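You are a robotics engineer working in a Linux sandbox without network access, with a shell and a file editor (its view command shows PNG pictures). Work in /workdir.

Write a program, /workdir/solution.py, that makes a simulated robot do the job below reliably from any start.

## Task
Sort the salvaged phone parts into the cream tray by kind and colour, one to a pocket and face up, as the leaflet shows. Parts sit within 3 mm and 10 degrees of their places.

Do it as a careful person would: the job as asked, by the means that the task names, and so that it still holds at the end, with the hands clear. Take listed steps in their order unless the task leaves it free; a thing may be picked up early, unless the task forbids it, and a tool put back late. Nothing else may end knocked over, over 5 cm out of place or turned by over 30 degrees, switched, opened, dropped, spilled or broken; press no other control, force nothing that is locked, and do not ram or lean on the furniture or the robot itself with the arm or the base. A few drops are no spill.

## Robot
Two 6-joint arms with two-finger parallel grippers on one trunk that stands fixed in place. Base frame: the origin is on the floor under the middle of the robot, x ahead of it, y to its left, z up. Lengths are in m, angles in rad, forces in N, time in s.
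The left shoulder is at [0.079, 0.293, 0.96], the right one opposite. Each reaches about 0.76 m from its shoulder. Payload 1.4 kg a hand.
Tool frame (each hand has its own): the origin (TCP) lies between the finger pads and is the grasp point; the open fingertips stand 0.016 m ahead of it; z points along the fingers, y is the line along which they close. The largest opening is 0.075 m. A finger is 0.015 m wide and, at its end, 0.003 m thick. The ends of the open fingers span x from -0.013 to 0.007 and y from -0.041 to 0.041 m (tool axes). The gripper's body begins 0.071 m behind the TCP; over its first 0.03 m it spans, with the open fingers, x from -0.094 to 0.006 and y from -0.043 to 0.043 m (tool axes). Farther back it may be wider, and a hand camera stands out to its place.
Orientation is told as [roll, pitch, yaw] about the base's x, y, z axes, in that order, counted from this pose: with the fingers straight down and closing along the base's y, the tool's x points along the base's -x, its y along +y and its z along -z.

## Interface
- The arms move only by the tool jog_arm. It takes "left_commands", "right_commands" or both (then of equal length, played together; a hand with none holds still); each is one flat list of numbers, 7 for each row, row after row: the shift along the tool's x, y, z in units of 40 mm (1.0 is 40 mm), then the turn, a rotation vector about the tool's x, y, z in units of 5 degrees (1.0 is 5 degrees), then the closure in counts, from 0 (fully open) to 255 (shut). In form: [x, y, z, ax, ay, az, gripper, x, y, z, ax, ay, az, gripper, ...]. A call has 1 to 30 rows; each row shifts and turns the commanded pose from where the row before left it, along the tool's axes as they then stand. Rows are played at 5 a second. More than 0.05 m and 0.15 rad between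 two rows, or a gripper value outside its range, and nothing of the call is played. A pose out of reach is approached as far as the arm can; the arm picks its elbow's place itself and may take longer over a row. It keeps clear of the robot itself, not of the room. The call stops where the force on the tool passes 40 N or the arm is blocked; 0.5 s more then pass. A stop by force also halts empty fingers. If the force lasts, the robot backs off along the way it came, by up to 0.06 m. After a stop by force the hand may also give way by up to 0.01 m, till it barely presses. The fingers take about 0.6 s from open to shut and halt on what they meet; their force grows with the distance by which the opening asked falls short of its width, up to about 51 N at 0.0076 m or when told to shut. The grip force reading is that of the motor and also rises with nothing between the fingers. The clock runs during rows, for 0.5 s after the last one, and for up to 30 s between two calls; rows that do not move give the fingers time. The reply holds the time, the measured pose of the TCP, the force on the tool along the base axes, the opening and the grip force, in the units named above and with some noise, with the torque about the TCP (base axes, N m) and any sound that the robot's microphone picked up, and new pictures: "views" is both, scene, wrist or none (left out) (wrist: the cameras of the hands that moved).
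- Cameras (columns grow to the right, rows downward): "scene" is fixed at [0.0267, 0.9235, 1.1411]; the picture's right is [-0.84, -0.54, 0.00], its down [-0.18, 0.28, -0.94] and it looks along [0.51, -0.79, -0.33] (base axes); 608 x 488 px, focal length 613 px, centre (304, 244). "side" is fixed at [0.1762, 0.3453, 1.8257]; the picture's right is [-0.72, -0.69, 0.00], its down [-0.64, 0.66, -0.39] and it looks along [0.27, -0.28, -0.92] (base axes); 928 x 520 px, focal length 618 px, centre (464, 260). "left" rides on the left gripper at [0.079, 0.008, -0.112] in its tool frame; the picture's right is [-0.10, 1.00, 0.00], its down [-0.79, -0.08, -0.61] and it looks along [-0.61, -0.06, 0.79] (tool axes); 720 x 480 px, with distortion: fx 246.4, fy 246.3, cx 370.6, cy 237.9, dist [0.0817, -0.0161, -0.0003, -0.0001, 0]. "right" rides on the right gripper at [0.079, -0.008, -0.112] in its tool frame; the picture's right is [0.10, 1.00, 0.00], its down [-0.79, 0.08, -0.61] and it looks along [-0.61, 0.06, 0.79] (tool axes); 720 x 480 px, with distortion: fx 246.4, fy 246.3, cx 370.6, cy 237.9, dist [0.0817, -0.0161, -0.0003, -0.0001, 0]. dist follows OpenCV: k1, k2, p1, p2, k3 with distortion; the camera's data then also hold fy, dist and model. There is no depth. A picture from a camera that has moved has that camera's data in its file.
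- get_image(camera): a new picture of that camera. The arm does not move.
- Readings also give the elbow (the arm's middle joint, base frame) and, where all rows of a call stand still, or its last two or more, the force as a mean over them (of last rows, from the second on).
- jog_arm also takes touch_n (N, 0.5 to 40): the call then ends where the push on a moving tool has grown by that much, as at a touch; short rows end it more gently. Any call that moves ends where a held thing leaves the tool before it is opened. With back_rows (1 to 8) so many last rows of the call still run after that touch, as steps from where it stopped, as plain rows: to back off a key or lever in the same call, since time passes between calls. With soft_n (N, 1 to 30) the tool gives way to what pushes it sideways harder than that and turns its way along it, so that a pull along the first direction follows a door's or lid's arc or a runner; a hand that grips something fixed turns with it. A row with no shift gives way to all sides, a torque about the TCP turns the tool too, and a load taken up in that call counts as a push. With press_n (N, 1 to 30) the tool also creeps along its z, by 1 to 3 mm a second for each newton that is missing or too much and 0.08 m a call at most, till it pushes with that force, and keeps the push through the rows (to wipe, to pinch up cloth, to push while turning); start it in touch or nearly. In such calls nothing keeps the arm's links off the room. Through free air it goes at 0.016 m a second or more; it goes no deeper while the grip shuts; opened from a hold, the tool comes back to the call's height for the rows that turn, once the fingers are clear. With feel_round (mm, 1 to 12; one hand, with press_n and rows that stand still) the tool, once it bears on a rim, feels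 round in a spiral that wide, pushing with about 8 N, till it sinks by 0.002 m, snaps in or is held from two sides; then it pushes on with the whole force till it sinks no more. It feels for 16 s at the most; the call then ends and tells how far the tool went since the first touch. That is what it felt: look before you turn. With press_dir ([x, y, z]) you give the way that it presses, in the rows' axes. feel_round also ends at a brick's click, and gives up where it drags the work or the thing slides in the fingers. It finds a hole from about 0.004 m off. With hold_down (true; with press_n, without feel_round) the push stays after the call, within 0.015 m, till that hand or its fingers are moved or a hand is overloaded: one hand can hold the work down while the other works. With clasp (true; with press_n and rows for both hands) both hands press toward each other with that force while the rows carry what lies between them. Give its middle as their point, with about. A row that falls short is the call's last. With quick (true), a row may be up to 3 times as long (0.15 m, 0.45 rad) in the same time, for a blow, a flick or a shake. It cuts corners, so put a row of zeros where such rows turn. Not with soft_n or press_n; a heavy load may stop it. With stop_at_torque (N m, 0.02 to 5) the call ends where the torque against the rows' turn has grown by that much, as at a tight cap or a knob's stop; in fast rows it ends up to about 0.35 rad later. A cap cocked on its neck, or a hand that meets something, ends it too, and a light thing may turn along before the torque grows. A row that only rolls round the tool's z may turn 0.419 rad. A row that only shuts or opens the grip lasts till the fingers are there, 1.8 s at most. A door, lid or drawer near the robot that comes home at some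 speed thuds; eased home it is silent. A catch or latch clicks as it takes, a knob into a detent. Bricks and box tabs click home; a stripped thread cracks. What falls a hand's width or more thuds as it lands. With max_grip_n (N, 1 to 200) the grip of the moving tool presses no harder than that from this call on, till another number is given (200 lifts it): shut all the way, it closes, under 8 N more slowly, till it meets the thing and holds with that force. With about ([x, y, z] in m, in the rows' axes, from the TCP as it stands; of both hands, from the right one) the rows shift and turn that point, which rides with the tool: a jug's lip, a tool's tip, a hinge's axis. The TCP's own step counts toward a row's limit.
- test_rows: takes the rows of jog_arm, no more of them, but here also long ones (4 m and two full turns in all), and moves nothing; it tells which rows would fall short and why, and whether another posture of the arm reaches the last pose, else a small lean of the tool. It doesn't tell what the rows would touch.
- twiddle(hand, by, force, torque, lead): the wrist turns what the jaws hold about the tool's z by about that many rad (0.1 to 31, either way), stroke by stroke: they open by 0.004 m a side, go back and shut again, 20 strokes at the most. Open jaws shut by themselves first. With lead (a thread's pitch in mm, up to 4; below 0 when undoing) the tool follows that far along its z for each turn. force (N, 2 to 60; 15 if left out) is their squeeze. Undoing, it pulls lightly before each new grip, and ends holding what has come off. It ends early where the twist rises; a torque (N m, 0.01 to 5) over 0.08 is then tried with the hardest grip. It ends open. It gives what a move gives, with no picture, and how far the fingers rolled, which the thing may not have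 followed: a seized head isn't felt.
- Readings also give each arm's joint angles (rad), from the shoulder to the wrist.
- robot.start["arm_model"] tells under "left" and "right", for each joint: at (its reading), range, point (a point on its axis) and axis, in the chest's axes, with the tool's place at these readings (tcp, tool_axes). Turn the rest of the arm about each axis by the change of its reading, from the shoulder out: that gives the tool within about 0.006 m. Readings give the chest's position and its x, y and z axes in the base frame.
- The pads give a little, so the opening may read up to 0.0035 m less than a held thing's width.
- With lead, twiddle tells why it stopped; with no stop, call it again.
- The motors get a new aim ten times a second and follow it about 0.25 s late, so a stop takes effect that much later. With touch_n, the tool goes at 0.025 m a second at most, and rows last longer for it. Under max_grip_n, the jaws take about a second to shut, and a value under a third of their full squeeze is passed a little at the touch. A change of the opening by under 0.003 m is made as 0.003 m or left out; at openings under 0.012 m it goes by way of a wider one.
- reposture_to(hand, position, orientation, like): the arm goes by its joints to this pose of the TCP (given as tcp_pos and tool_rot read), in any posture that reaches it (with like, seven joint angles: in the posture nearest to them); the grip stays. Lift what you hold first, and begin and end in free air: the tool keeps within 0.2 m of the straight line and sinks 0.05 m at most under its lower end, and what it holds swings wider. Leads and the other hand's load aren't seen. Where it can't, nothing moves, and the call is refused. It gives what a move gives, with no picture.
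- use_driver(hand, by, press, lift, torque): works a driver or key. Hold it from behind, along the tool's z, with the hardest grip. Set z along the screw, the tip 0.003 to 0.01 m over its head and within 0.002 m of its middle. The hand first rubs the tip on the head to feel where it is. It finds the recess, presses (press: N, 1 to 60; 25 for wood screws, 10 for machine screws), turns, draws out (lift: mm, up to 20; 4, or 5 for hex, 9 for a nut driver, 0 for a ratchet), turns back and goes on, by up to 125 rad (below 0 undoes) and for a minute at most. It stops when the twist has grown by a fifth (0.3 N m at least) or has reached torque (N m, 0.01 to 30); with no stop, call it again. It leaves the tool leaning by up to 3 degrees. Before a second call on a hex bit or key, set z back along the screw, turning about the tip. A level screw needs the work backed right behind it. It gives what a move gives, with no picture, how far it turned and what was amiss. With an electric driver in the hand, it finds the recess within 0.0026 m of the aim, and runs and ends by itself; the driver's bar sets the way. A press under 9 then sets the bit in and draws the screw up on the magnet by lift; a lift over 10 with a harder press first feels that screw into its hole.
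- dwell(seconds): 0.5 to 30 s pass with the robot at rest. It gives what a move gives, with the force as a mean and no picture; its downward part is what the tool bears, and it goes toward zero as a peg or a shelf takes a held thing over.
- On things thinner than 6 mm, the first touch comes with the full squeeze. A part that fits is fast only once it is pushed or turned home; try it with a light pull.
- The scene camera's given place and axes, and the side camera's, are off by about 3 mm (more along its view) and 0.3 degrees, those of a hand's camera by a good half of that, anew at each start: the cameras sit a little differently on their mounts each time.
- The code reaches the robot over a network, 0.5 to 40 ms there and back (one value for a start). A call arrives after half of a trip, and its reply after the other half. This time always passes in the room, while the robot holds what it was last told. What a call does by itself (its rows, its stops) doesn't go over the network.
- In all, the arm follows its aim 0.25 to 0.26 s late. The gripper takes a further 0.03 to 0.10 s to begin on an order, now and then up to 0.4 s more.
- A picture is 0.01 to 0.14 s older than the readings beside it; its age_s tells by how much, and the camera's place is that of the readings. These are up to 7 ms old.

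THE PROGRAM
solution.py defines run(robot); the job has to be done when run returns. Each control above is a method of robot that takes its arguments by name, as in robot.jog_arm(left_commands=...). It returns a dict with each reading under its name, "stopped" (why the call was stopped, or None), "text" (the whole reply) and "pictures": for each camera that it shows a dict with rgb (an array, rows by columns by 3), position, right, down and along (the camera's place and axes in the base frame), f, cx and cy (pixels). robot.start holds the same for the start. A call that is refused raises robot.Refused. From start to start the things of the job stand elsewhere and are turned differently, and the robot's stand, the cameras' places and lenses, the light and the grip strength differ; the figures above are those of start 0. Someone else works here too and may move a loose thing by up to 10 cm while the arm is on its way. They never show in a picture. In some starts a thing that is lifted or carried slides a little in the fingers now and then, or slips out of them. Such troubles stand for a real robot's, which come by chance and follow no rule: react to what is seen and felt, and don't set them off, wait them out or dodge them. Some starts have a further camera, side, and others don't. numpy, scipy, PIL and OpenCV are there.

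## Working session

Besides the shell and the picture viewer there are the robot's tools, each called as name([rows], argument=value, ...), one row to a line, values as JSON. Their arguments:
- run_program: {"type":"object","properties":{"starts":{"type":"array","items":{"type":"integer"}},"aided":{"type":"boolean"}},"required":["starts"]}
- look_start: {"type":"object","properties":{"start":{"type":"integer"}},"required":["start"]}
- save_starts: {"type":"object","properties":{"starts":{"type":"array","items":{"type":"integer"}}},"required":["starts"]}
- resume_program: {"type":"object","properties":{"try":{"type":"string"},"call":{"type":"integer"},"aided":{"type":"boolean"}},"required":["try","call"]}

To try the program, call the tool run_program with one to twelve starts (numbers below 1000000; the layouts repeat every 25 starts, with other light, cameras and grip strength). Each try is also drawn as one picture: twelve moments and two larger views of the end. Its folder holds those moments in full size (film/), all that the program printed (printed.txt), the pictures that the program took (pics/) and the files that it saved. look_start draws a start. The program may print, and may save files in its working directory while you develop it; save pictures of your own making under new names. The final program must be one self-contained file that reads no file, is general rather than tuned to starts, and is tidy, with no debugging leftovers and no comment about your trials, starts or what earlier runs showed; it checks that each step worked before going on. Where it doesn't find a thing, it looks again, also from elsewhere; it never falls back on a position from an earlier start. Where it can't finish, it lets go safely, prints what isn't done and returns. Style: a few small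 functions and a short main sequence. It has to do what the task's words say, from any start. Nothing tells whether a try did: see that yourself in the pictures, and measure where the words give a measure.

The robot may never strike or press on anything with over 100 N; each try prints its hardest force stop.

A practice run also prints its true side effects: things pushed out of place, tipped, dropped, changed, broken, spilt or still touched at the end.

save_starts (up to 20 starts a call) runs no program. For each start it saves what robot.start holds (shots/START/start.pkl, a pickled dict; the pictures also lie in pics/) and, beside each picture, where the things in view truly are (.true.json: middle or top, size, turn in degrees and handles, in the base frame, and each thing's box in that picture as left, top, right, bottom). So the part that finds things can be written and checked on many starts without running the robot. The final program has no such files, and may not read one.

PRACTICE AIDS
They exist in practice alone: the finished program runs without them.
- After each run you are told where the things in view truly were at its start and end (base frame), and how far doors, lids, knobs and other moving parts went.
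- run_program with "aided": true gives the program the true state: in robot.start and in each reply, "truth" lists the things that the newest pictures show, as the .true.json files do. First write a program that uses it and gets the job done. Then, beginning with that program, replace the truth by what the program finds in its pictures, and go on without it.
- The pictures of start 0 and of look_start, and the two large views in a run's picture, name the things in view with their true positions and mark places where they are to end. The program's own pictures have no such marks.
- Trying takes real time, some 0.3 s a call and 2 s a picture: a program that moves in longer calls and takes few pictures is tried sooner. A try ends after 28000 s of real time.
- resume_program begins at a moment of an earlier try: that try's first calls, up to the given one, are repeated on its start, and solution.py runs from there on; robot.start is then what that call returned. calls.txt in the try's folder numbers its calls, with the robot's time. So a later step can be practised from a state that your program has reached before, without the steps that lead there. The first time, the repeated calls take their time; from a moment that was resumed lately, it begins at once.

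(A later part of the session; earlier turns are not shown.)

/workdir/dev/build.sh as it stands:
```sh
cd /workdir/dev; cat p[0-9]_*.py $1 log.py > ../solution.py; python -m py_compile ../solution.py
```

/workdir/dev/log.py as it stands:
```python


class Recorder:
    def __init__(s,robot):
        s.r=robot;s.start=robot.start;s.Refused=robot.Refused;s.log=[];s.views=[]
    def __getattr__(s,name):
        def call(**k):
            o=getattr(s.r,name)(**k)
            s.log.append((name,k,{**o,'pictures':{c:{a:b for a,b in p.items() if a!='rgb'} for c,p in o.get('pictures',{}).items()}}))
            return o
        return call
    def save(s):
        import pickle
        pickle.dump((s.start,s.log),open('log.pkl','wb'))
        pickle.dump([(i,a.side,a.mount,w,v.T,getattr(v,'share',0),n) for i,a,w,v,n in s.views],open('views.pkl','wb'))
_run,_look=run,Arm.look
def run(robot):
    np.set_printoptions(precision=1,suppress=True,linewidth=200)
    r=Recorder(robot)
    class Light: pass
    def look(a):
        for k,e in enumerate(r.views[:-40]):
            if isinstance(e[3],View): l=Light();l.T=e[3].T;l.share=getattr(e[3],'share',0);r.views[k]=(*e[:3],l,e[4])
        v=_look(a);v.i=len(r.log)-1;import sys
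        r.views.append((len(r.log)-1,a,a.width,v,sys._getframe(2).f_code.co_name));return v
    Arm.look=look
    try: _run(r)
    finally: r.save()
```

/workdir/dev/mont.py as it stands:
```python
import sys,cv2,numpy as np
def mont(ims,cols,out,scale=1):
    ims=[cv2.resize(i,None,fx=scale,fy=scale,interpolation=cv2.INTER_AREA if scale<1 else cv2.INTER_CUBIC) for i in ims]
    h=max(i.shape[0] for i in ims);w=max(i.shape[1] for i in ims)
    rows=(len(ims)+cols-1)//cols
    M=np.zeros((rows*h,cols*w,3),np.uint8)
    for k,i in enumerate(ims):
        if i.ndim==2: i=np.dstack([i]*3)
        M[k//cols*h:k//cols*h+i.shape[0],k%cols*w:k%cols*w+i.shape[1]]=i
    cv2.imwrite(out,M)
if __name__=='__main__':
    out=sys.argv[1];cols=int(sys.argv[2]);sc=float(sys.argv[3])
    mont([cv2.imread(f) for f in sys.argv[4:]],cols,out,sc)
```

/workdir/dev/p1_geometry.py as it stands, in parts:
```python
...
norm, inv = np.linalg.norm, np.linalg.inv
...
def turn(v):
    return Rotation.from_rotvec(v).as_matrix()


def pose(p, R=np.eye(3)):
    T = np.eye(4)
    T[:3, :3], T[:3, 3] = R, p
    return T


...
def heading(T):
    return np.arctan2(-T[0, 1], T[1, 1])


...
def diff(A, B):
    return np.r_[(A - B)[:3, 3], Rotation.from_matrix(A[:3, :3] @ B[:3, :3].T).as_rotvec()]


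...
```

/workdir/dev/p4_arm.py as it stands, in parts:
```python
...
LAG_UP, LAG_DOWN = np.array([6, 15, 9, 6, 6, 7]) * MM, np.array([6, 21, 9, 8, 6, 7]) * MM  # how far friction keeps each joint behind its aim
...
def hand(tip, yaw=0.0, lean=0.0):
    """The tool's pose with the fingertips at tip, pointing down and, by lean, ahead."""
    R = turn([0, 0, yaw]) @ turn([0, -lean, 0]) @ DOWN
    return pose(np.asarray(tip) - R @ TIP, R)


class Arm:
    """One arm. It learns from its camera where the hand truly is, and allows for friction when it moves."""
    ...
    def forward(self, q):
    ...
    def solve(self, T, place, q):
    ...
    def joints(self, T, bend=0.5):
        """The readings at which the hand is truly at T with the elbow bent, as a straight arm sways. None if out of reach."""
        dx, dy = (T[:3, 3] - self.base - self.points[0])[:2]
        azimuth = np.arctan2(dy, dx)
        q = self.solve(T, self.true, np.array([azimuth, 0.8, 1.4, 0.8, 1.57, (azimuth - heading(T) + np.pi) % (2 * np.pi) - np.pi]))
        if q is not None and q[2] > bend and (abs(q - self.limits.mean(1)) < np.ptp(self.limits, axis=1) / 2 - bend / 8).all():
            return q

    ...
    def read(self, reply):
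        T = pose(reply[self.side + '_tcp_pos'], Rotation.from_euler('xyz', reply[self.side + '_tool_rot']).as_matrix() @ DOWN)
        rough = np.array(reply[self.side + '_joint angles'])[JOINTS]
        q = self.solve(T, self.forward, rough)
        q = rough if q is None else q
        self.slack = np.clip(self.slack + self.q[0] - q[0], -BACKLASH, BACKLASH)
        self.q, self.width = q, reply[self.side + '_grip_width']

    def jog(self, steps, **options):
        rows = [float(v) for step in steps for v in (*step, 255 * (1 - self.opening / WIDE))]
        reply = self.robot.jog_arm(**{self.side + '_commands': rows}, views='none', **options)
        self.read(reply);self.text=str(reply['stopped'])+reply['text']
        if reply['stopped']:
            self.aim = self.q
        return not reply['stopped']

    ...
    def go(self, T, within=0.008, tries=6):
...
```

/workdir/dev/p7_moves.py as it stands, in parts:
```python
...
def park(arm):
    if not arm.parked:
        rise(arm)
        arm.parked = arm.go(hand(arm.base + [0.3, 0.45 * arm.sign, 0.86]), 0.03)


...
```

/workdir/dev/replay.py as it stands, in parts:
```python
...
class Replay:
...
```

run_program(starts=[26])

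```text
start 26: the program ran to its end; ended at 406 s after 264 calls; force stops 0; side effects: none; picture: runs/016_start26/film.png
truly, at the start (base frame, m): charge port board middle [0.571, -0.363, 0.732], turned 66.0 degrees; charge port board middle [0.635, -0.377, 0.732], turned -119.0 degrees; charge port board middle [0.545, 0.338, 0.732], turned 100.0 degrees; charge port board middle [0.607, 0.338, 0.732], turned 101.0 degrees; charge port board middle [0.549, 0.246, 0.732], turned -84.0 degrees; charge port board middle [0.422, 0.338, 0.732], turned -96.0 degrees; dual sim holder middle [0.53, -0.259, 0.731], turned -104.0 degrees; dual sim holder middle [0.596, -0.274, 0.731], turned 78.0 degrees; dual sim holder middle [0.511, -0.351, 0.731], turned 75.0 degrees; dual sim holder middle [0.363, 0.338, 0.731], turned -111.0 degrees; dual sim holder middle [0.657, -0.287, 0.731], turned -113.0 degrees; dual sim holder middle [0.605, 0.246, 0.731], turned 75.0 degrees; camera bezel middle [0.415, -0.234, 0.731], turned -121.0 degrees; camera module middle [0.387, 0.188, 0.726], turned -65.0 degrees; camera bezel middle [0.39, -0.323, 0.731], turned -90.0 degrees; camera module middle [0.477, -0.365, 0.727], turned 30.0 degrees
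truly, at the end (base frame, m): charge port board middle [0.352, 0.038, 0.722], turned 178.0 degrees; charge port board middle [0.617, 0.109, 0.729], turned -90.0 degrees; charge port board middle [0.364, -0.032, 0.721], turned 2.0 degrees; charge port board middle [0.607, 0.338, 0.732], turned 101.0 degrees; charge port board middle [0.615, -0.091, 0.729], turned -90.0 degrees; charge port board middle [0.577, -0.09, 0.729], turned -93.0 degrees; dual sim holder middle [0.53, -0.259, 0.731], turned -104.0 degrees; dual sim holder middle [0.596, -0.274, 0.731], turned 78.0 degrees; dual sim holder middle [0.511, -0.351, 0.731], turned 75.0 degrees; dual sim holder middle [0.363, 0.338, 0.731], turned -111.0 degrees; dual sim holder middle [0.657, -0.287, 0.731], turned -113.0 degrees; dual sim holder middle [0.605, 0.246, 0.731], turned 75.0 degrees; camera bezel middle [0.415, -0.234, 0.731], turned -121.0 degrees; camera module middle [0.387, 0.188, 0.726], turned -65.0 degrees; camera bezel middle [0.39, -0.323, 0.731], turned -90.0 degrees; camera module middle [0.477, -0.365, 0.727], turned 30.0 degrees
  release at [ 0.2 -0.4  5.9 24.9 -6.7  4.6]
   track black board [  5.1   2.1   1.   -5.4 -10.4   2.3] z -6.0 share 0.63 loc 0.81 208
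   lies at [  5.5  -1.1   1.   -5.4 -10.4   2.9]
black board 1 from [-164.5  -41.1   -6.    -5.4  -10.4    2.9] right 43 0 0 to [  86.9 -100.3    0.     0.     0.     0. ] 1.72 plan s 0.2 call 209
   track black board [-3.5  0.8  3.2 10.6 12.7 -2.1] z -2.8 share 0.74 loc 0.51 212
   go 1.8 [-1.3  0.2 -1.8 -4.   9.5  5.4]
   go 1.8 [ 0.9  1.5  1.8  9.6 -2.  -2.8]
   go 1.8 [ 0.1 -1.6 -0.4 -5.2 -1.5 -0.1]
   track black board [-0.2  0.4 -1.4 -3.6 -5.2  0.4] z -4.2 share 0.64 loc 0.31 216
   go 1.8 [ 1.2 -0.9 -1.1  2.  -0.5 -2. ]
   go 1.8 [ 0.8 -0.5  0.5  3.  -1.2 -3.9]
   closed 0.0433 tip z -4.219159381382882
   in hand [ 2.   0.   1.3  5.3 -8.8 -6.2] 0.66 loc 0.86 222
   go 1.5 [-0.5 -1.6 -0.3 -2.8  3.8 -0. ]
   go 1.5 [ 0.9  2.9  2.7  3.5 -5.7  3.5]
   go 1.5 [ 0.3  0.8 -0.1 -0.8 -1.   1.6]
   in hand [ 0.1 -0.   0.  -0.2  3.7  4.6] 0.5 loc 0.83 226
   go 0.8 [-0.4 -0.9 -1.7 -4.4  3.6 -0.9]
   go 0.8 [-0.7 -0.3 -1.6  0.6 -1.1  0.5]
   go 0.8 [-0.8 -0.2 -1.7 -0.2 -1.2  1.3]
   go 0.8 [-1.  -0.  -2.1 -2.8  2.7  1.3]
   go 0.8 [-1.3  0.1  0.4 -2.9  3.6  2.1]
   release at [-1.3  0.   4.8 -7.8 -0.1 -0.2]
   track black board [-0.8 -1.1  0.2  5.6  3.5  3.8] z 0.2 share 0.66 loc 0.72 234
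   lies at [-1.3 -0.7  0.2  5.6  3.5  2.7]
black board 0 from [-108.8  329.7    4.1   -9.8   -1.6 -111.6] left 50 0 0 to [  47.8 -100.3    0.     0.     0.     0. ] 2.11 plan s 0.2 call 235
   track black board [-1.3  0.7 -3.1 12.3  1.9 -0.6] z 1.0 share 0.63 loc 0.33 238
   go 1.8 [-3.1 -0.3 -3.6 -5.6 10.1 -3. ]
   go 1.8 [  4.6   1.2   4.6  -0.9 -10.1   1.9]
   go 1.8 [-2.3 -0.6 -1.3  5.5  2.5 -3.3]
   track black board [-0.5  0.5 -0.1  5.2 -6.8 16.8] z 0.9 share 0.66 loc 0.35 242
   go 1.8 [ 1.8 -0.1 -1.  -3.6  1.7 -3.7]
   go 1.8 [ 1.   0.7  2.7  2.8 -9.6  0.3]
   go 1.8 [-1.   0.5 -1.8  0.9  2.5  1.7]
   closed 0.0433 tip z -4.637853846262783
   in hand [ -2.    0.   -0.8 -24.  -15.6  17.4] 0.44 loc 0.64 250
   go 1.5 [-0.4  1.1 -1.4  1.5  2.9  1.4]
   go 1.5 [ 0.4  0.3  0.3 -0.3  1.7  0.7]
   in hand [ -0.7   0.1   0.   -8.8 -52.   -9.1] 0.47 loc 0.48 253
   go 0.8 [ 0.6  0.1  1.7 -8.9 -7.9  3.8]
   go 0.8 [ 0.1  0.6 -0.1 -0.  -0.1  2.4]
   release at [  0.1   0.6  11.5  27.5 -70.   23. ]
   track black board [  8.9   3.2   0.   -2.3  12.6 -23.2] z 0.0 share 0.39 loc 0.58 259
   FAILED the part is not where it was put
no plan black board
```

```bash
cd /workdir/runs/016_start26; cut -c1-170 printed.txt | head -175
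```

```text
bezel [-138.8 -333.7    2.6  -19.2   -2.3    0.9] 0.79
module [-142.5  179.4   -5.8  112.9  -20.5  436.5] 0.77
bezel [ -59.6 -257.6    3.4  -16.    19.6 1134.3] 0.76
bezel [-107.3  237.2    3.8   -8.8   11.6  227.4] 0.76
red holder [  67.4 -283.     1.7  -19.8   16.5 2924.4] 0.72
bezel [-115.1 -245.4    3.3  -10.1   18.7 1052.3] 0.72
red holder [   0.4 -269.5    3.1  -13.9  -11.7 -255.1] 0.71
module [-123.8  285.4   -4.4  -34.9   18.    68.6] 0.71
module [ -51.  -375.8   -4.3   -8.2  -18.8  497.2] 0.62
black board [ 18.8 237.5   3.8  -2.3 -10.7  98.5] 0.6
black board [-108.8  329.7    4.1   -9.8   -1.6 -111.6] 0.55
purple holder [  74.7  237.3    3.3   -9.6  -17.  2889.6] 0.53
yellow holder [ -18.7 -361.     3.1  -32.1  -47.5 2890.7] 0.48
purple holder [ 126.8 -297.2    3.3  -17.9    1.1 -423.2] 0.47
module [ 88.9 296.2  -3.9 -40.7 -29.1 276.3] 0.46
green board [   15.    329.      2.9    18.5   -14.8 -2959.8] 0.44
yellow holder [-167.   329.9    3.7    2.7   -6.4 -379.4] 0.41
blue board [ 105.4 -387.3    2.8   -2.9   -6.4 -505.3] 0.41
blue board [  43.  -373.6    2.5   -9.   -12.3 2739.2] 0.39
green board [   77.6   328.8     3.8     2.4    11.9 -2935.9] 0.38
bezel [ -62.2 -611.4   -6.8  -58.5    4.    43. ] 0.26
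blue board 0 from [ 105.4 -387.3    2.8   -2.9   -6.4 -505.3] right 37 0 0 to [-170.   30.   -7.    0.    0.    0.] 4.23 plan s 1.2 call 51
   track blue board [-2.1  1.2 -0.6  1.7  9.1 -6.3] z 2.2 share 0.7 loc 0 52
   go 1.8 [-1.1 -0.4 -1.9  0.4 -2.   1.4]
   go 1.8 [ 0.2 -1.2 -1.9  2.3  1.7 -3.3]
   go 1.8 [-0.9 -0.5 -1.6  1.9  7.3  1.4]
   track blue board [-0.9  0.4  0.1  1.9 -7.3 20.6] z 2.3 share 0.6 loc 0 56
   go 1.8 [ 1.2 -0.1  4.   2.3 -6.7 -6.3]
   go 1.8 [ 0.9 -0.7  2.3 -1.4 -6.2 -1.9]
   go 1.8 [-0.4 -0.6 -1.2 -1.3  0.3 -1.3]
   closed 0.0437 tip z -1.408468957856051
   in hand [ -0.2  -0.1   1.1   8.4   0.1 -14.2] 0.71 loc 0.53 63
   go 1.5 [-0.5 -3.4 -5.1 -7.8  4.5 -2.6]
   go 1.5 [-1.2  1.4 -0.8 -7.8  4.5  4.4]
   go 1.5 [ 2.7  3.6  5.  10.8 -9.9 -0.7]
   go 1.5 [-1.9 -2.  -1.6 -7.8  4.6  0.5]
   go 1.5 [-0.8 -0.1 -0.8  0.1  0.2  0.4]
   in hand [-0.4  0.1  0.5  3.2 -7.2 -2.6] 0.77 loc 0.25 69
   go 0.8 [ 1.3  1.6  1.6  4.2 -2.6  0.8]
   go 0.8 [-0.3 -0.9  0.3 -1.9  0.9  0.8]
   go 0.8 [-0.1 -0.5  0.2 -1.9  0.9  0.7]
   release at [ -0.1  -0.5   4.5 -21.3  -5.8   7.1]
   track blue board [  2.9  -1.8   0.1   2.   -2.3 -11.2] z -6.9 share 0.78 loc 0.59 75
   lies at [ 3.3 -1.8  0.1  2.  -2.3 -3.6]
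blue board 1 from [-166.7   28.2   -6.9    2.    -2.3   -3.6] left 37 0 0 to [ 86.9 100.3   0.    0.    0.    0. ] 1.65 plan s 0.2 call 76
   track blue board [ 0.1 -0.7 -0.2 -2.4  1.6 -4.4] z -7.0 share 0.81 loc 0.58 80
   go 1.8 [-1.4  0.2 -1.6  6.3  5.9  1.3]
   go 1.8 [  0.8  -2.1   3.4  -9.5 -10.1  -1.3]
   go 1.8 [ 0.4 -0.1  0.3 -1.3 -2.6  2.4]
   track blue board [-0.5 -0.5 -0.   6.1 -6.9 13.3] z -7.1 share 0.68 loc 0.27 84
   FAILED there is no room for the fingers
blue board 2 from [-167.1   27.    -7.1    5.7   -7.6    5.4] left 32 0 0 to [ 86.9 100.3   0.    0.    0.    0. ] 1.49 plan s 0.2 call 88
   track blue board [ 0.9  0.8  0.2 -2.6  8.9 -9.9] z -6.9 share 0.78 loc 0.64 89
   go 1.8 [-2.5  2.3 -2.4 10.6  6.5  1.6]
   go 1.8 [-0.3  0.7 -0.7  2.2  3.1  1.3]
   track blue board [ 0.3 -1.   0.1 -1.2 -6.7  2.8] z -6.8 share 0.74 loc 0.47 92
   go 1.8 [ 0.3 -0.   2.3 -1.5 -1.9  7.8]
   go 1.8 [ 0.1 -0.1  2.3  1.6  0.4  0.5]
   go 1.8 [ 0.5  0.   1.8  3.3 -1.5 -1.4]
   closed 0.0437 tip z -7.394997087401208
   in hand [ 2.8  0.  -0.7 -2.  12.   8. ] 0.79 loc 0.96 99
   go 1.5 [-1.   0.2 -0.9  4.5  7.3 -1.4]
   in hand [ 0.4  0.  -0.6  0.9 -2.1 -2.4] 0.58 loc 0.84 101
   go 0.8 [-0.2 -1.1 -0.3 -2.8 -4.5 -4.1]
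   go 0.8 [-0.4 -1.  -0.1 -1.4 -0.4 -4.2]
   go 0.8 [ 1.4 -1.6  3.9 -3.6 -6.5 -3.9]
   go 0.8 [ 0.1 -1.  -1.7 -1.3 -2.4 -3.7]
   go 0.8 [ 0.1 -0.9  0.6 -2.8 -1.5  3. ]
   release at [ 0.1 -1.   5.2  1.1  9.9 -1.2]
   track blue board [ 0.1  0.8  0.2  2.3  1.8 -3.3] z 0.2 share 0.7 loc 0.78 109
   lies at [ 0.3 -0.4  0.2  2.3  1.8 -5.3]
blue board 0 from [  43.  -373.6    2.5   -9.   -12.3 2739.2] right 27 2 2 to [ -170.     30.     -7.      0.      0.  -1570.8] 3.78 plan s 1.3 call 110
   track blue board [-3.3  1.8 -0.1 -5.4 16.3 -5.6] z 2.4 share 0.65 loc 0 112
   go 1.8 [-1.7  0.2 -0.9  1.9 -0.8  6.1]
   go 1.8 [-0.3 -0.4 -1.2  3.   6.5 -2.6]
   track blue board [ 0.1 -0.3 -0.2 -1.2 -5.   1.6] z 2.2 share 0.64 loc 0 115
   go 1.8 [  1.5  -1.    1.7  -0.8 -10.1  -4.4]
   go 1.8 [-0.6 -0.4 -1.5  1.6  4.9 -1.8]
   closed 0.0433 tip z -1.774657085279692
   in hand [  1.4  -0.2   1.9   3.2 -18.6  -5.7] 0.69 loc 0.4 121
   go 1.5 [-2.9 -1.  -2.8 -6.4  2.8  3.7]
   go 1.5 [-2.2 -0.7 -0.8 -6.5  9.4 -0.2]
   go 1.5 [ 0.9 -0.7 -0.6 -0.5  2.  -1.2]
   in hand [-0.3  0.   0.5  1.  -2.1 -1.2] 0.72 loc 0.46 125
   go 0.8 [ 2.2  2.5  0.8  9.9 -7.7 -1.3]
   go 0.8 [ 2.4  2.3  0.9  7.8 -8.8  1.3]
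   go 0.8 [ 2.7  2.1  1.3  7.8 -6.9 -1.9]
   go 0.8 [ 2.7  1.8  1.4  7.9 -6.8 -3.3]
   go 0.8 [ 2.5  1.7  1.4  7.8 -6.9 -1.4]
   release at [  2.6   1.9   4.1  33.6 -13.9   2.9]
   track blue board [   2.    -6.4    7.9 -194.5  102.3  -36.9] z 0.9 share 0.25 loc 0.41 133
   FAILED the part is not where it was put
blue board 1 from [ -171.7    34.3    -4.5    15.6    43.6 -1594.8] left 27 0 0 to [ 47.8 100.3   0.    0.    0.    0. ] 1.27 plan s 0.3 call 136
   track blue board [ -5.7  -5.5  -2.4 -35.3 -14.5 -16.5] z -6.9 share 0.79 loc 0.91 138
   GO FAIL True Nonet: 213.4
left_tcp_pos: [0.3554, 0.0455, 0.7755]
left_tool_rot: [-0.023, -0.424, -1.546]
left_wrist_force: [1.3, 0.0, 1.5]
left_moment: [0.06, 0.0, 0.05]
left_grip_width: 0.0546
left_finger_force: 0.0
left_joint angles: [0.648, 0.578, 0.0, 1.943, 0.365, 1.229, -0.859]
left_elbow: [0.1909, 0.2011,
   track blue board [ 0.1 -0.1 -0.1  0.5 -0.  -0.2] z -6.9 share 0.79 loc 0.92 139
   GO FAIL True Nonet: 213.4
left_tcp_pos: [0.3554, 0.0455, 0.7755]
left_tool_rot: [-0.023, -0.424, -1.546]
left_wrist_force: [1.3, 0.0, 1.5]
left_moment: [0.06, 0.0, 0.05]
left_grip_width: 0.0546
left_finger_force: 0.0
left_joint angles: [0.648, 0.578, 0.0, 1.943, 0.365, 1.229, -0.859]
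left_elbow: [0.1909, 0.2011,
   FAILED the fingers did not get around the part
blue board 2 from [ -177.3    28.7    -6.9     0.4     4.4 -1611.8] left 50 0 0 to [ 47.8 100.3   0.    0.    0.    0. ] 1.61 plan s 0.3 call 142
   track blue board [ 0.1  0.1  0.1 -7.8 -2.5  7.3] z -6.8 share 0.64 loc 0.58 143
   go 1.8 [-2.4 -0.5 -3.4  8.1 11.1 -0. ]
   go 1.8 [ 1.6 -2.4  2.6 -6.5 -8.3  0.1]
   go 1.8 [ 0.1 -0.4 -0.8 -1.6 -2.5  0.1]
   track blue board [-0.   4.9 -0.4  3.9 -0.5 29. ] z -7.2 share 0.55 loc 0.32 147
   FAILED the part is not there
blue board 3 from [ -177.5    29.8    -6.4    -4.7   -10.6 -1595. ] left 27 0 0 to [ 47.8 100.3   0.    0.    0.    0. ] 1.24 plan s 0.2 call 151
   track blue board [ -0.   -0.8  -0.3  12.3   6.4 -17. ] z -6.7 share 0.78 loc 0.89 152
   GO FAIL True Nonet: 230.0
left_tcp_pos: [0.3516, 0.0422, 0.7736]
left_tool_rot: [-0.01, -0.496, -1.559]
left_wrist_force: [-2.6, 3.0, 0.9]
left_moment: [-0.06, -0.03, -0.03]
left_grip_width: 0.0546
left_finger_force: 0.0
left_joint angles: [0.639, 0.553, 0.0, 2.014, 0.267, 1.175, -0.86]
left_elbow: [0.1879, 0.20
   track blue board [-0.   0.  -0.   0.1  1.1 -0.4] z -6.7 share 0.78 loc 0.9 153
   GO FAIL True Nonet: 230.0
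left_tcp_pos: [0.3516, 0.0422, 0.7736]
left_tool_rot: [-0.01, -0.496, -1.559]
left_wrist_force: [-2.6, 3.0, 0.9]
left_moment: [-0.06, -0.03, -0.03]
left_grip_width: 0.0546
left_finger_force: 0.0
left_joint angles: [0.639, 0.553, 0.0, 2.014, 0.267, 1.175, -0.86]
left_elbow: [0.1879, 0.20
   FAILED the fingers did not get around the part
green board 0 from [   15.    329.      2.9    18.5   -14.8 -2959.8] left 16 2 2 to [-170.   -40.    -7.     0.     0.  1570.8] 4.28 plan s 1.2 call 156
   track green board [ 0.4 -0.2  0.4  4.2  8.3  4. ] z 3.4 share 0.66 loc 0.62 157
   go 1.8 [-0.3  1.1 -0.5 -2.3  3.4 -1.1]
   track green board [-0.9  1.1 -0.6  0.2  3.  -7.9] z 2.8 share 0.66 loc 0.34 159
   go 1.8 [-0.5  0.4  0.4  2.3  1.4  1.9]
   closed 0.0433 tip z -0.6666538891463083
   in hand [-0.8 -0.  -1.1 -5.6 10.3 16.7] 0.77 loc 0.93 164
   go 1.5 [-0.4  0.4 -1.   3.7 -0.5  1.9]
   in hand [ 0.1 -0.  -0.1  1.1  2.5  2. ] 0.78 loc 0.91 166
   go 0.8 [-1.7  0.9 -0.3  4.1  7.7 -1.2]
   go 0.8 [-1.2  1.1  0.2  5.3  4.9 -0.8]
   go 0.8 [-0.7  0.3  0.3  4.3  4.9 -1.4]
   go 0.8 [ 1.  -1.4  0.7 -8.3 -6.2 -2.2]
   go 0.8 [ 1.8 -2.5  1.6 -9.3 -6.3  0.5]
   release at [  1.9  -2.7   6.3   2.7 -15.8 -16.2]
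   track green board [ 2.1  0.4  0.1 -0.7  2.5 55.9] z -6.9 share 0.79 loc 0.94 174
   lies at [ 4.  -2.1  0.1 -0.7  2.5 39.4]
green board 1 from [-166.   -42.1   -6.9    1.4    2.5 1610.2] right 50 0 0 to [86.9  0.   0.   0.   0.   0. ] 2.2 plan s 0.2 call 175
   track green board [ 6.4  4.  -0.3 24.  13.4  2.2] z -7.2 share 0.67 loc 0.42 177
   FAILED the part is not there
green board 2 from [   77.6   328.8     3.8     2.4    11.9 -2935.9] left 22 2 2 to [-170.   -40.    -7.     0.     0.  1570.8] 4.89 plan s 1.3 call 180
   track green board [ -0.1   1.1  -0.9  -9.    2.2 -15.9] z 2.8 share 0.69 loc 0 182
   FAILED there is no room for the fingers
no plan green board
no plan green board
black board 0 from [ 18.8 237.5   3.8  -2.3 -10.7  98.5] left 16 0 0 to [-170.  -40.   -7.    0.    0.    0.] 3.88 plan s 1.3 call 185
   track black board [ 0.3  0.2 -0.4  2.4  7.3  0.5] z 3.4 share 0.82 loc 0.87 186
   go 1.8 [ 1.   0.1 -2.1 -2.   3.   1.1]
   go 1.8 [-0.9  0.7 -1.8  0.2  1.3  1.5]
   go 1.8 [-1.6  0.5 -1.3 -0.5  6.2 -0.5]
   track black board [-0.2  0.2  0.1 -2.1 -0.6 -4.5] z 3.5 share 0.75 loc 0.83 190
   go 1.8 [-0.8 -0.5 -1.8 -3.1  4.6  0.6]
```

View /workdir/runs/016_start26/film.png

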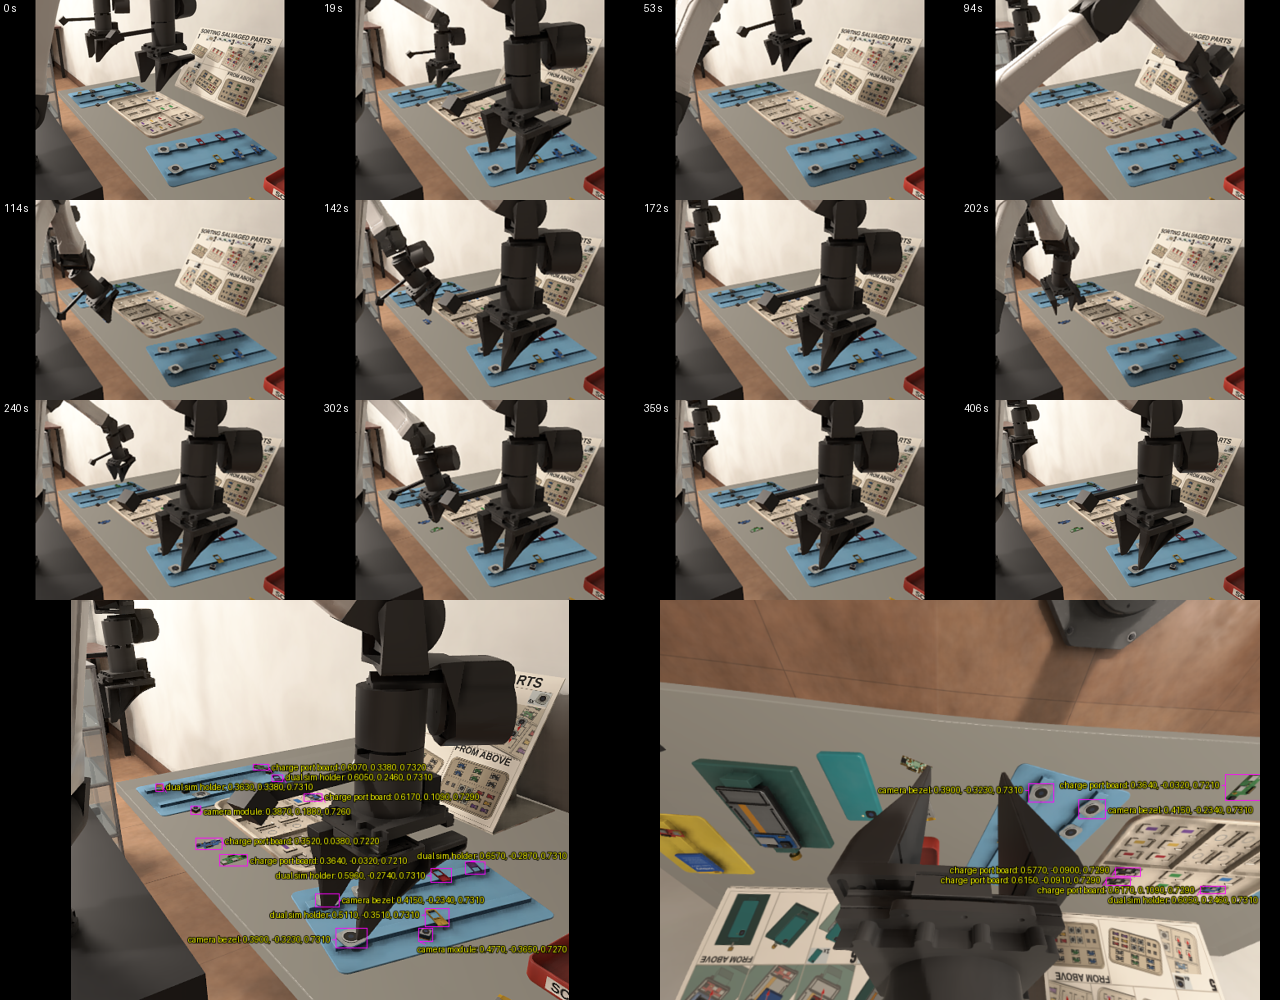

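```bash
cd /workdir/dev; cat > e1.py <<'E'
from lib import *
def joints(run):
    r=Replay(run);A={h:Arm(r,h) for h in('left','right')};C={h:A[h].forward(A[h].q)[0] for h in A};aim={h:A[h].q for h in A};out=[]
    for i,(name,k,o) in enumerate(r.log):
        if name!='jog_arm': continue
        for h,a in A.items():
            if h+'_commands' not in k: continue
            rows=np.array(k[h+'_commands']).reshape(-1,7);q0=a.q;a0=aim[h]
            for w in rows: C[h]=C[h]@pose(w[:3]*.04,turn(w[3:6]*np.radians(5)))
            a.read(o);n=a.solve(C[h],a.forward,a.q);aim[h]=n if n is not None else a.q
            if o['stopped']: C[h]=a.forward(a.q)[0];aim[h]=a.q
            out.append((i,h,len(rows),a0,aim[h],q0,a.q,rows[-1,6],o))
    return out,A
if __name__=='__main__':
    out,A=joints(sys.argv[1]);print(A['left'].limits)
    for i,h,n,a0,a1,q0,q1,g,o in out:
        if int(sys.argv[2])<=i<int(sys.argv[3]):
            f=lambda v:' '.join('%5.1f'%x if abs(x)<100 else '  ...' for x in v*1e3)
            print(i,h[0],n,'da',f(a1-a0),'| dq',f(q1-q0),'| a-q',f(a1-q1),'q3 %.2f'%q1[2])
E
python e1.py 016_start26 50 135
```

```text
[[-2.6  3. ]
 [-1.5  2.1]
 [ 0.   3.1]
 [-1.5  1.5]
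 [ 0.   3.1]
 [-2.1  2.1]]
51 r 11 da   ...   ...   ...  44.7   ...   ... | dq   ...   ...   ...  43.2   ...   ... | a-q   2.7  18.7  -9.6   0.9   9.7  11.8 q3 1.07
53 r 3 da   3.2  43.2  23.8 -54.0   7.3  10.0 | dq   2.6  41.2  21.1 -57.7   8.8  10.0 | a-q   3.3  20.7  -6.9   4.6   8.2  11.9 q3 1.09
54 r 2 da  -5.4   1.7 -25.8  21.4   1.0   1.0 | dq  -3.5  10.3 -22.5  17.0   0.5   3.9 | a-q   1.3  12.1 -10.2   9.0   8.7   8.9 q3 1.07
55 r 2 da   3.8 -39.5  21.5 -15.2  -5.2 -15.0 | dq   2.5  -2.0   0.7   6.0  -1.4  -3.8 | a-q   2.6 -25.3  10.6 -12.2   4.9  -2.3 q3 1.07
57 r 2 da  -6.9  -1.4  38.6 -52.3 -20.7 -17.6 | dq  -3.2 -11.2  41.1 -53.3 -10.9  -9.9 | a-q  -1.1 -15.5   8.1 -11.2  -4.9 -10.1 q3 1.11
58 r 2 da  -2.1  39.8  -9.0  -1.3   5.4  -3.4 | dq  -1.2   2.3   3.7  -7.3   0.4  -6.3 | a-q  -2.0  22.0  -4.6  -5.3   0.1  -7.2 q3 1.12
59 r 2 da  -0.8   2.5  -9.0  16.1   0.0   6.7 | dq  -0.3   6.3  -0.3   0.3  -0.1  -0.8 | a-q  -2.4  18.2 -13.3  10.5   0.2   0.3 q3 1.12
60 r 1 da   0.0   0.0  -0.0   0.0   0.0   0.0 | dq   0.7   1.2  -2.9   3.7   2.5   1.9 | a-q  -3.2  17.0 -10.3   6.8  -2.3  -1.5 q3 1.11
61 r 3 da  -0.1 -94.6 -14.5  75.1   4.0   1.7 | dq  -1.3 -64.8  -2.6  75.2  -2.1  -1.3 | a-q  -2.0 -12.8 -22.2   6.8   3.7   1.5 q3 1.11
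62 r 23 da   ...   ...   ...   ...   ...   ... | dq   ...   ...   ...   ...   ...   ... | a-q   6.2 -12.0  -5.2   5.9  15.0  11.0 q3 1.77
64 r 3 da   7.4   ...  14.3 -84.8   4.5   2.3 | dq   7.5  83.5  14.5 -83.9   9.6   4.5 | a-q   6.1  12.3  -5.5   5.0   9.9   8.9 q3 1.79
65 r 2 da   1.8 -40.4 -21.2  17.3  -6.2  -6.5 | dq   7.5  -2.6 -18.5  21.3   0.2   0.5 | a-q   0.4 -25.5  -8.1   0.9   3.6   1.8 q3 1.77
66 r 2 da -14.1  -3.7  24.6 -21.2  -0.1   0.1 | dq  -7.8 -14.3   5.2 -14.0   1.4   1.1 | a-q  -5.9 -15.0  11.2  -6.3   2.2   0.7 q3 1.77
67 r 2 da   3.5  39.5   3.8   6.9  -6.1   0.1 | dq   1.7   7.9  12.0   3.6  -1.1  -0.2 | a-q  -4.1  16.6   3.1  -3.0  -2.9   1.0 q3 1.79
68 r 2 da   1.1 -18.4 -20.1  -7.1   5.6  -0.1 | dq   0.2  -0.2  -1.3  -7.1  -0.9   0.6 | a-q  -3.2  -1.6 -15.8  -3.0   3.6   0.3 q3 1.78
70 r 2 da   1.8  31.6  -1.4  -9.1   0.8   9.5 | dq  -0.0  11.9  -8.0  -6.9   0.0   0.3 | a-q  -1.4  18.1  -9.2  -5.2   4.4   9.5 q3 1.78
71 r 2 da   0.0 -17.5  20.6   6.7   0.0  -6.3 | dq   0.1  -1.2   8.0   0.1   0.7  -0.3 | a-q  -1.4   1.8   3.4   1.4   3.8   3.4 q3 1.78
72 r 2 da  -0.0  18.0 -19.5   0.0  -0.0  -0.1 | dq   0.2   1.5  -2.5   1.1   0.1   0.2 | a-q  -1.6  18.4 -13.6   0.3   3.7   3.2 q3 1.78
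73 r 1 da  -0.0   0.0  -0.0   0.0  -0.0  -0.0 | dq  -0.9   1.4  -3.5   1.5  -0.3  -1.0 | a-q  -0.6  17.0 -10.2  -1.2   4.0   4.2 q3 1.78
74 r 3 da  -0.9   ... -16.4   ...  -0.2  -2.0 | dq   1.5 -92.9  -7.6  95.1   0.6   0.6 | a-q  -3.0 -12.0 -19.0  14.4   3.3   1.5 q3 1.77
76 r 30 da   ...   ...   ...   ...   ...   ... | dq   ...   ...   ...   ...   ...   ... | a-q  -4.1 -15.0  10.7   9.5  -7.2  -8.7 q3 1.90
77 r 3 da -88.1 -25.8  11.2  42.3 -31.3 -81.4 | dq -89.3 -23.5  12.7  41.6 -31.9 -85.2 | a-q  -2.9 -17.3   9.1  10.3  -6.6  -5.0 q3 1.92
78 l 30 da   ...   ...   ...   ...   ...   ... | dq   ...   ...   ...   ...   ...   ... | a-q   2.6  10.9  13.1 -22.6   5.1   1.9 q3 2.13
79 l 4 da   ...  34.6  25.7   ...  42.0   ... | dq   ...  39.0  26.8   ...  37.7   ... | a-q   4.8   6.5  12.0  -8.2   9.3  10.1 q3 2.16
81 l 3 da  -3.5  93.5  12.5   ... -16.5  -7.9 | dq   2.0  94.1   9.9   ...  -0.5   2.7 | a-q  -0.7   5.9  14.6 -17.0  -6.7  -0.6 q3 2.17
82 l 2 da  -6.1 -38.8   2.6  -5.0   5.3  -7.0 | dq  -6.8 -14.9   9.2 -18.2   0.3  -3.4 | a-q   0.0 -18.0   7.9  -3.7  -1.7  -4.2 q3 2.17
83 l 2 da  -4.6  40.9 -20.3  18.1  -6.1   6.7 | dq  -2.5   9.3  -4.1   6.5   0.4   1.3 | a-q  -2.1  13.6  -8.3   7.9  -8.2   1.2 q3 2.17
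85 l 1 da  -0.0   0.0  -0.0   0.0  -0.0  -0.0 | dq  -0.3   4.4  -9.0  10.7  -0.3   1.1 | a-q  -1.8   9.3   0.7  -2.8  -7.9   0.0 q3 2.16
86 l 4 da   5.4   ... -21.0   ...   6.7   2.8 | dq   2.3   ... -13.6   ...  -2.1  -0.0 | a-q   1.3 -13.6  -6.7   7.2   1.0   2.8 q3 2.15
88 l 4 da -26.2  55.2 -67.1   ... -64.2  16.8 | dq -20.0  27.4 -59.8   ... -55.3   9.7 | a-q  -4.9  14.1 -14.0  14.2  -8.0   9.9 q3 2.09
90 l 4 da -10.8  90.7  30.9   ... -12.5 -25.8 | dq -10.3  93.1  11.9 -94.5  -9.3  -9.2 | a-q  -5.4  11.7   5.0  -9.9 -11.2  -6.6 q3 2.10
91 l 2 da  -1.2 -38.0 -19.4  -3.2  -1.8  -1.2 | dq  -3.1  -2.1  -3.8  -3.3  -4.3  -2.1 | a-q  -3.5 -24.2 -10.6  -9.7  -8.8  -5.8 q3 2.10
93 l 3 da  15.5  61.9  20.0 -34.3  19.0  16.3 | dq  11.0  18.2   1.8 -27.6  10.7  10.0 | a-q   1.1  19.6   7.6 -16.4  -0.4   0.5 q3 2.10
94 l 2 da  -2.8   3.4  -8.6  -4.0 -13.7 -17.9 | dq  -1.3   0.4  -2.0   2.5  -2.4  -7.4 | a-q  -0.4  22.5   0.9 -22.9 -11.8 -10.0 q3 2.10
95 l 2 da  -1.4   3.3   8.9  -5.4   5.5   6.7 | dq  -0.9   2.0   0.1  -3.2   1.6  -3.0 | a-q  -0.8  23.8   9.7 -25.1  -8.0  -0.4 q3 2.10
96 l 1 da   0.0   0.0   0.0  -0.0   0.0   0.0 | dq  -0.2   1.1   4.2 -21.0   1.2  -1.0 | a-q  -0.6  22.8   5.5  -4.1  -9.2   0.6 q3 2.10
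97 l 4 da  -1.2   ... -28.0   ...   3.6  -3.6 | dq  -1.4   ... -24.6   ...  -2.6   0.4 | a-q  -0.4 -22.2   2.0   2.7  -3.0  -3.4 q3 2.08
98 l 24 da   ...   ...   ...   ...   ...   ... | dq   ...   ...   ...   ...   ...   ... | a-q  -3.9  11.3  -5.0   5.6 -10.4 -10.7 q3 1.02
100 l 2 da   4.0  43.2  -4.1 -56.8  13.7  -1.6 | dq   1.2  44.1 -12.2 -28.5   2.9  -4.2 | a-q  -1.2  10.4   3.1 -22.7   0.4  -8.1 q3 1.01
102 l 2 da   0.7   9.9  15.5  -9.9   2.7  16.7 | dq   0.0   3.0  13.6 -28.8  -0.2   1.6 | a-q  -0.6  17.2   5.0  -3.8   3.3   7.0 q3 1.02
103 l 2 da   0.0   2.0 -23.5  20.3   1.1   0.9 | dq  -1.1   2.9  -7.9   9.3  -0.1  -0.0 | a-q   0.6  16.3 -10.7   7.2   4.5   7.9 q3 1.01
104 l 2 da  -1.2 -17.4  -1.7   1.7   1.2   1.0 | dq  -0.3  -4.1  -6.5   4.1   0.1  -0.0 | a-q  -0.3   3.1  -5.8   4.7   5.5   8.9 q3 1.01
105 l 2 da  -0.1  18.0  19.5  -7.4   1.1   1.0 | dq   0.6   8.1   5.9  -9.4   0.7  -0.2 | a-q  -1.0  13.0   7.8   6.7   5.9  10.1 q3 1.01
106 l 2 da   0.5 -37.5 -19.1   6.9   0.8   1.0 | dq   1.7  -3.7  -2.6   7.9   1.8   6.8 | a-q  -2.2 -20.8  -8.7   5.7   5.0   4.3 q3 1.01
107 l 1 da  -0.0   0.0  -0.0   0.0  -0.0  -0.0 | dq  -1.8   1.9  -4.2   3.1  -0.7  -0.4 | a-q  -0.4 -22.7  -4.5   2.6   5.8   4.7 q3 1.00
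108 l 2 da   1.3 -42.2 -20.8  63.1  -6.6  -5.0 | dq   1.0 -38.3 -18.3  52.4   0.5  -0.9 | a-q  -0.2 -26.6  -7.0  13.3  -1.3   0.6 q3 0.99
110 l 30 da   ...   ...   ...   ...   ...   ... | dq   ...   ...   ...   ...   ...   ... | a-q  -6.1 -14.7   4.0  17.2  -5.5 -12.7 q3 1.91
111 r 24 da   ...   ...   ...   ...   ...   ... | dq   ...   ...   ...   ...   ...   ... | a-q   8.8  13.7  -9.1 -13.0  11.6  17.9 q3 1.25
113 r 3 da  10.5  41.8  24.1 -39.9  16.7   9.6 | dq  10.7  34.8  21.6 -54.9  14.3   8.3 | a-q   8.6  20.6  -6.6   1.9  14.0  19.2 q3 1.27
114 r 2 da  -5.6   3.0 -26.0  19.7   2.3   2.7 | dq  -1.8  13.3 -27.3  22.2   2.8   7.5 | a-q   4.7  10.2  -5.3  -0.5  13.5  14.4 q3 1.25
116 r 2 da  -1.6   8.6  36.8 -50.2   0.7 -17.2 | dq  -1.2  -0.4  30.1 -51.8   2.7  -1.4 | a-q   4.4  19.2   1.4   1.1  11.5  -1.4 q3 1.28
117 r 2 da  -0.8   2.6 -20.8  19.1  -6.6  -1.4 | dq   0.5  10.3 -10.5  15.2  -1.9  -1.8 | a-q   3.1  11.6  -9.0   5.0   6.9  -1.0 q3 1.27
118 r 1 da  -0.0  -0.0   0.0  -0.0   0.0   0.0 | dq  -0.5  -0.5   1.0  -0.8  -0.9  -2.4 | a-q   3.6  12.1  -9.9   5.8   7.8   1.4 q3 1.27
119 r 3 da  -1.2 -94.1 -21.6  82.0  -1.4   5.2 | dq   3.0 -57.8 -29.5  83.7   2.0   2.4 | a-q  -0.5 -24.3  -2.1   4.1   4.4   4.1 q3 1.24
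120 r 24 da   ...   ...   ... -91.8   ...   ... | dq   ...   ...   ... -87.9   ...   ... | a-q   8.8 -13.0  -1.7   0.2  -8.6  -0.2 q3 1.64
122 r 3 da   1.3   ...  23.5 -85.6  -3.8   7.8 | dq   6.2  66.4  33.3 -87.7  -4.7   0.5 | a-q   3.9  21.4 -11.5   2.2  -7.6   7.1 q3 1.67
123 r 2 da -14.0 -36.8 -21.8  15.2  -1.0  -0.1 | dq  -6.3   0.0 -10.4  14.1  -3.8   3.2 | a-q  -3.8 -15.4 -22.8   3.3  -4.7   3.8 q3 1.66
124 r 2 da  -2.8  -1.4  19.8 -19.6   6.7  -6.9 | dq  -4.8   0.3   0.3  -8.8  -0.2  -3.9 | a-q  -1.9 -17.1  -3.3  -7.4   2.1   0.8 q3 1.66
126 r 2 da  12.6  45.4   4.6 -14.9  -0.4   6.9 | dq   5.8   8.5   5.1 -28.5   0.3   2.3 | a-q   4.8  19.8  -3.8   6.2   1.4   5.4 q3 1.66
127 r 2 da  -4.1 -18.1   0.7  19.9  -0.0  -7.0 | dq  -0.1   0.6  -2.2   3.3   1.3  -3.3 | a-q   0.8   1.1  -0.9  22.8   0.1   1.7 q3 1.66
128 r 2 da  -0.0  -0.0   1.9   4.3  -0.0  14.8 | dq  -3.1  -0.3  -1.5   2.4  -0.6   2.5 | a-q   3.9   1.4   2.5  24.7   0.7  14.0 q3 1.66
129 r 2 da  -2.0  -0.1   2.7   3.1  -0.0  -7.5 | dq  -0.9  -0.8   1.2  -0.7   0.3   1.1 | a-q   2.8   2.2   4.0  28.5   0.4   5.5 q3 1.66
130 r 2 da  -0.6  -0.0   2.1   3.5  -0.0  -7.0 | dq   0.1  -0.4   0.8   0.2  -0.5  -1.9 | a-q   2.1   2.5   5.3  31.7   0.9   0.4 q3 1.66
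131 r 1 da   0.0  -0.0   0.0  -0.0  -0.0   0.0 | dq  -1.3  -0.2   2.1  -5.2   0.4  -0.2 | a-q   3.4   2.8   3.2  36.9   0.5   0.6 q3 1.67
132 r 3 da  -2.9 -92.6 -42.6  90.5   0.2   6.6 | dq  -0.6 -73.7 -23.8   ...  -1.3   1.3 | a-q   1.1 -16.2 -15.7  14.2   2.0   5.8 q3 1.64
134 r 1 da  -0.0   0.0  -0.0   0.0  -0.0  -0.0 | dq  -1.1  -0.4  -0.2   0.3   0.2   0.9 | a-q   2.2 -15.8 -15.4  13.9   1.7   4.9 q3 1.64
```

```bash
cd /workdir/dev; python - <<'E'
s=open('p4_arm.py').read()
s=s.replace("np.array([azimuth, 0.8, 1.4, 0.8, 1.57, (azimuth - heading(T) + np.pi) % (2 * np.pi) - np.pi])","np.array([-azimuth, 0.8, 1.4, 0.5, 1.57, (heading(T) - azimuth + np.pi) % (2 * np.pi) - np.pi])")
open('p4_arm.py','w').write(s)
E
cat > x_fric.py <<'E'


def run(robot):
    import pickle
    L, R = arms = [Arm(robot, s) for s in ('left', 'right')]
    rng=np.random.default_rng(1);D=[]
    park(R)
    for arm,p,lean in ((L,(.61,.11,.79),.56),(L,(.45,.13,.79),.1),(R,(.46,-.1,.79),.1),(R,(.6,-.09,.79),.5)):
        if arm is R: park(L)
        arm.parked=False
        arm.go(hand(arm.base+p,0,lean),.004);q0=arm.q
        def ramp(aims):
            path=[arm.forward(q)[0] for q in [arm.aim]+aims];arm.aim=aims[-1]
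            arm.jog([diff(inv(a) @ b, np.eye(4)) / ([0.04] * 3 + [np.radians(5)] * 3) for a, b in zip(path, path[1:])])
        for k in range(60):
            n=(1,3,6,12)[k%4]
            way=np.where(abs(arm.q-q0)>.012,np.sign(q0-arm.q),rng.choice([-1,1],6))
            lag=np.where(way>0,LAG_UP,-LAG_DOWN)
            a=arm.q+lag+way*rng.uniform(.003,.012,6);b=arm.q+lag*.6
            qa,aa=arm.q,arm.aim
            ramp([b]+list(np.linspace(b,a,n+1)[1:]) if n>1 else [a]);q1=arm.q
            arm.jog([np.zeros(6)])
            D.append((arm.side,p,n,way,aa,a,qa,q1,arm.q))
    pickle.dump(D,open('D.pkl','wb'))
    park(R)
E
sh build.sh x_fric.py
```

```text
(no output)
```

run_program(starts=[26])

```text
start 26: the program ran to its end; ended at 647 s after 490 calls; force stops 0; side effects: none; picture: runs/017_start26/film.png
truly, at the start (base frame, m): charge port board middle [0.571, -0.363, 0.732], turned 66.0 degrees; charge port board middle [0.635, -0.377, 0.732], turned -119.0 degrees; charge port board middle [0.545, 0.338, 0.732], turned 100.0 degrees; charge port board middle [0.607, 0.338, 0.732], turned 101.0 degrees; charge port board middle [0.549, 0.246, 0.732], turned -84.0 degrees; charge port board middle [0.422, 0.338, 0.732], turned -96.0 degrees; dual sim holder middle [0.53, -0.259, 0.731], turned -104.0 degrees; dual sim holder middle [0.596, -0.274, 0.731], turned 78.0 degrees; dual sim holder middle [0.511, -0.351, 0.731], turned 75.0 degrees; dual sim holder middle [0.363, 0.338, 0.731], turned -111.0 degrees; dual sim holder middle [0.657, -0.287, 0.731], turned -113.0 degrees; dual sim holder middle [0.605, 0.246, 0.731], turned 75.0 degrees; camera bezel middle [0.415, -0.234, 0.731], turned -121.0 degrees; camera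 module middle [0.387, 0.188, 0.726], turned -65.0 degrees; camera bezel middle [0.39, -0.323, 0.731], turned -90.0 degrees; camera module middle [0.477, -0.365, 0.727], turned 30.0 degrees
truly, at the end (base frame, m): charge port board middle [0.571, -0.363, 0.732], turned 66.0 degrees; charge port board middle [0.635, -0.377, 0.732], turned -119.0 degrees; charge port board middle [0.545, 0.338, 0.732], turned 100.0 degrees; charge port board middle [0.607, 0.338, 0.732], turned 101.0 degrees; charge port board middle [0.549, 0.246, 0.732], turned -84.0 degrees; charge port board middle [0.422, 0.338, 0.732], turned -96.0 degrees; dual sim holder middle [0.53, -0.259, 0.731], turned -104.0 degrees; dual sim holder middle [0.596, -0.274, 0.731], turned 78.0 degrees; dual sim holder middle [0.511, -0.351, 0.731], turned 75.0 degrees; dual sim holder middle [0.363, 0.338, 0.731], turned -111.0 degrees; dual sim holder middle [0.657, -0.287, 0.731], turned -113.0 degrees; dual sim holder middle [0.605, 0.246, 0.731], turned 75.0 degrees; camera bezel middle [0.415, -0.234, 0.731], turned -121.0 degrees; camera module middle [0.387, 0.188, 0.726], turned -65.0 degrees; camera bezel middle [0.39, -0.323, 0.731], turned -90.0 degrees; camera module middle [0.477, -0.365, 0.727], turned 30.0 degrees
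```

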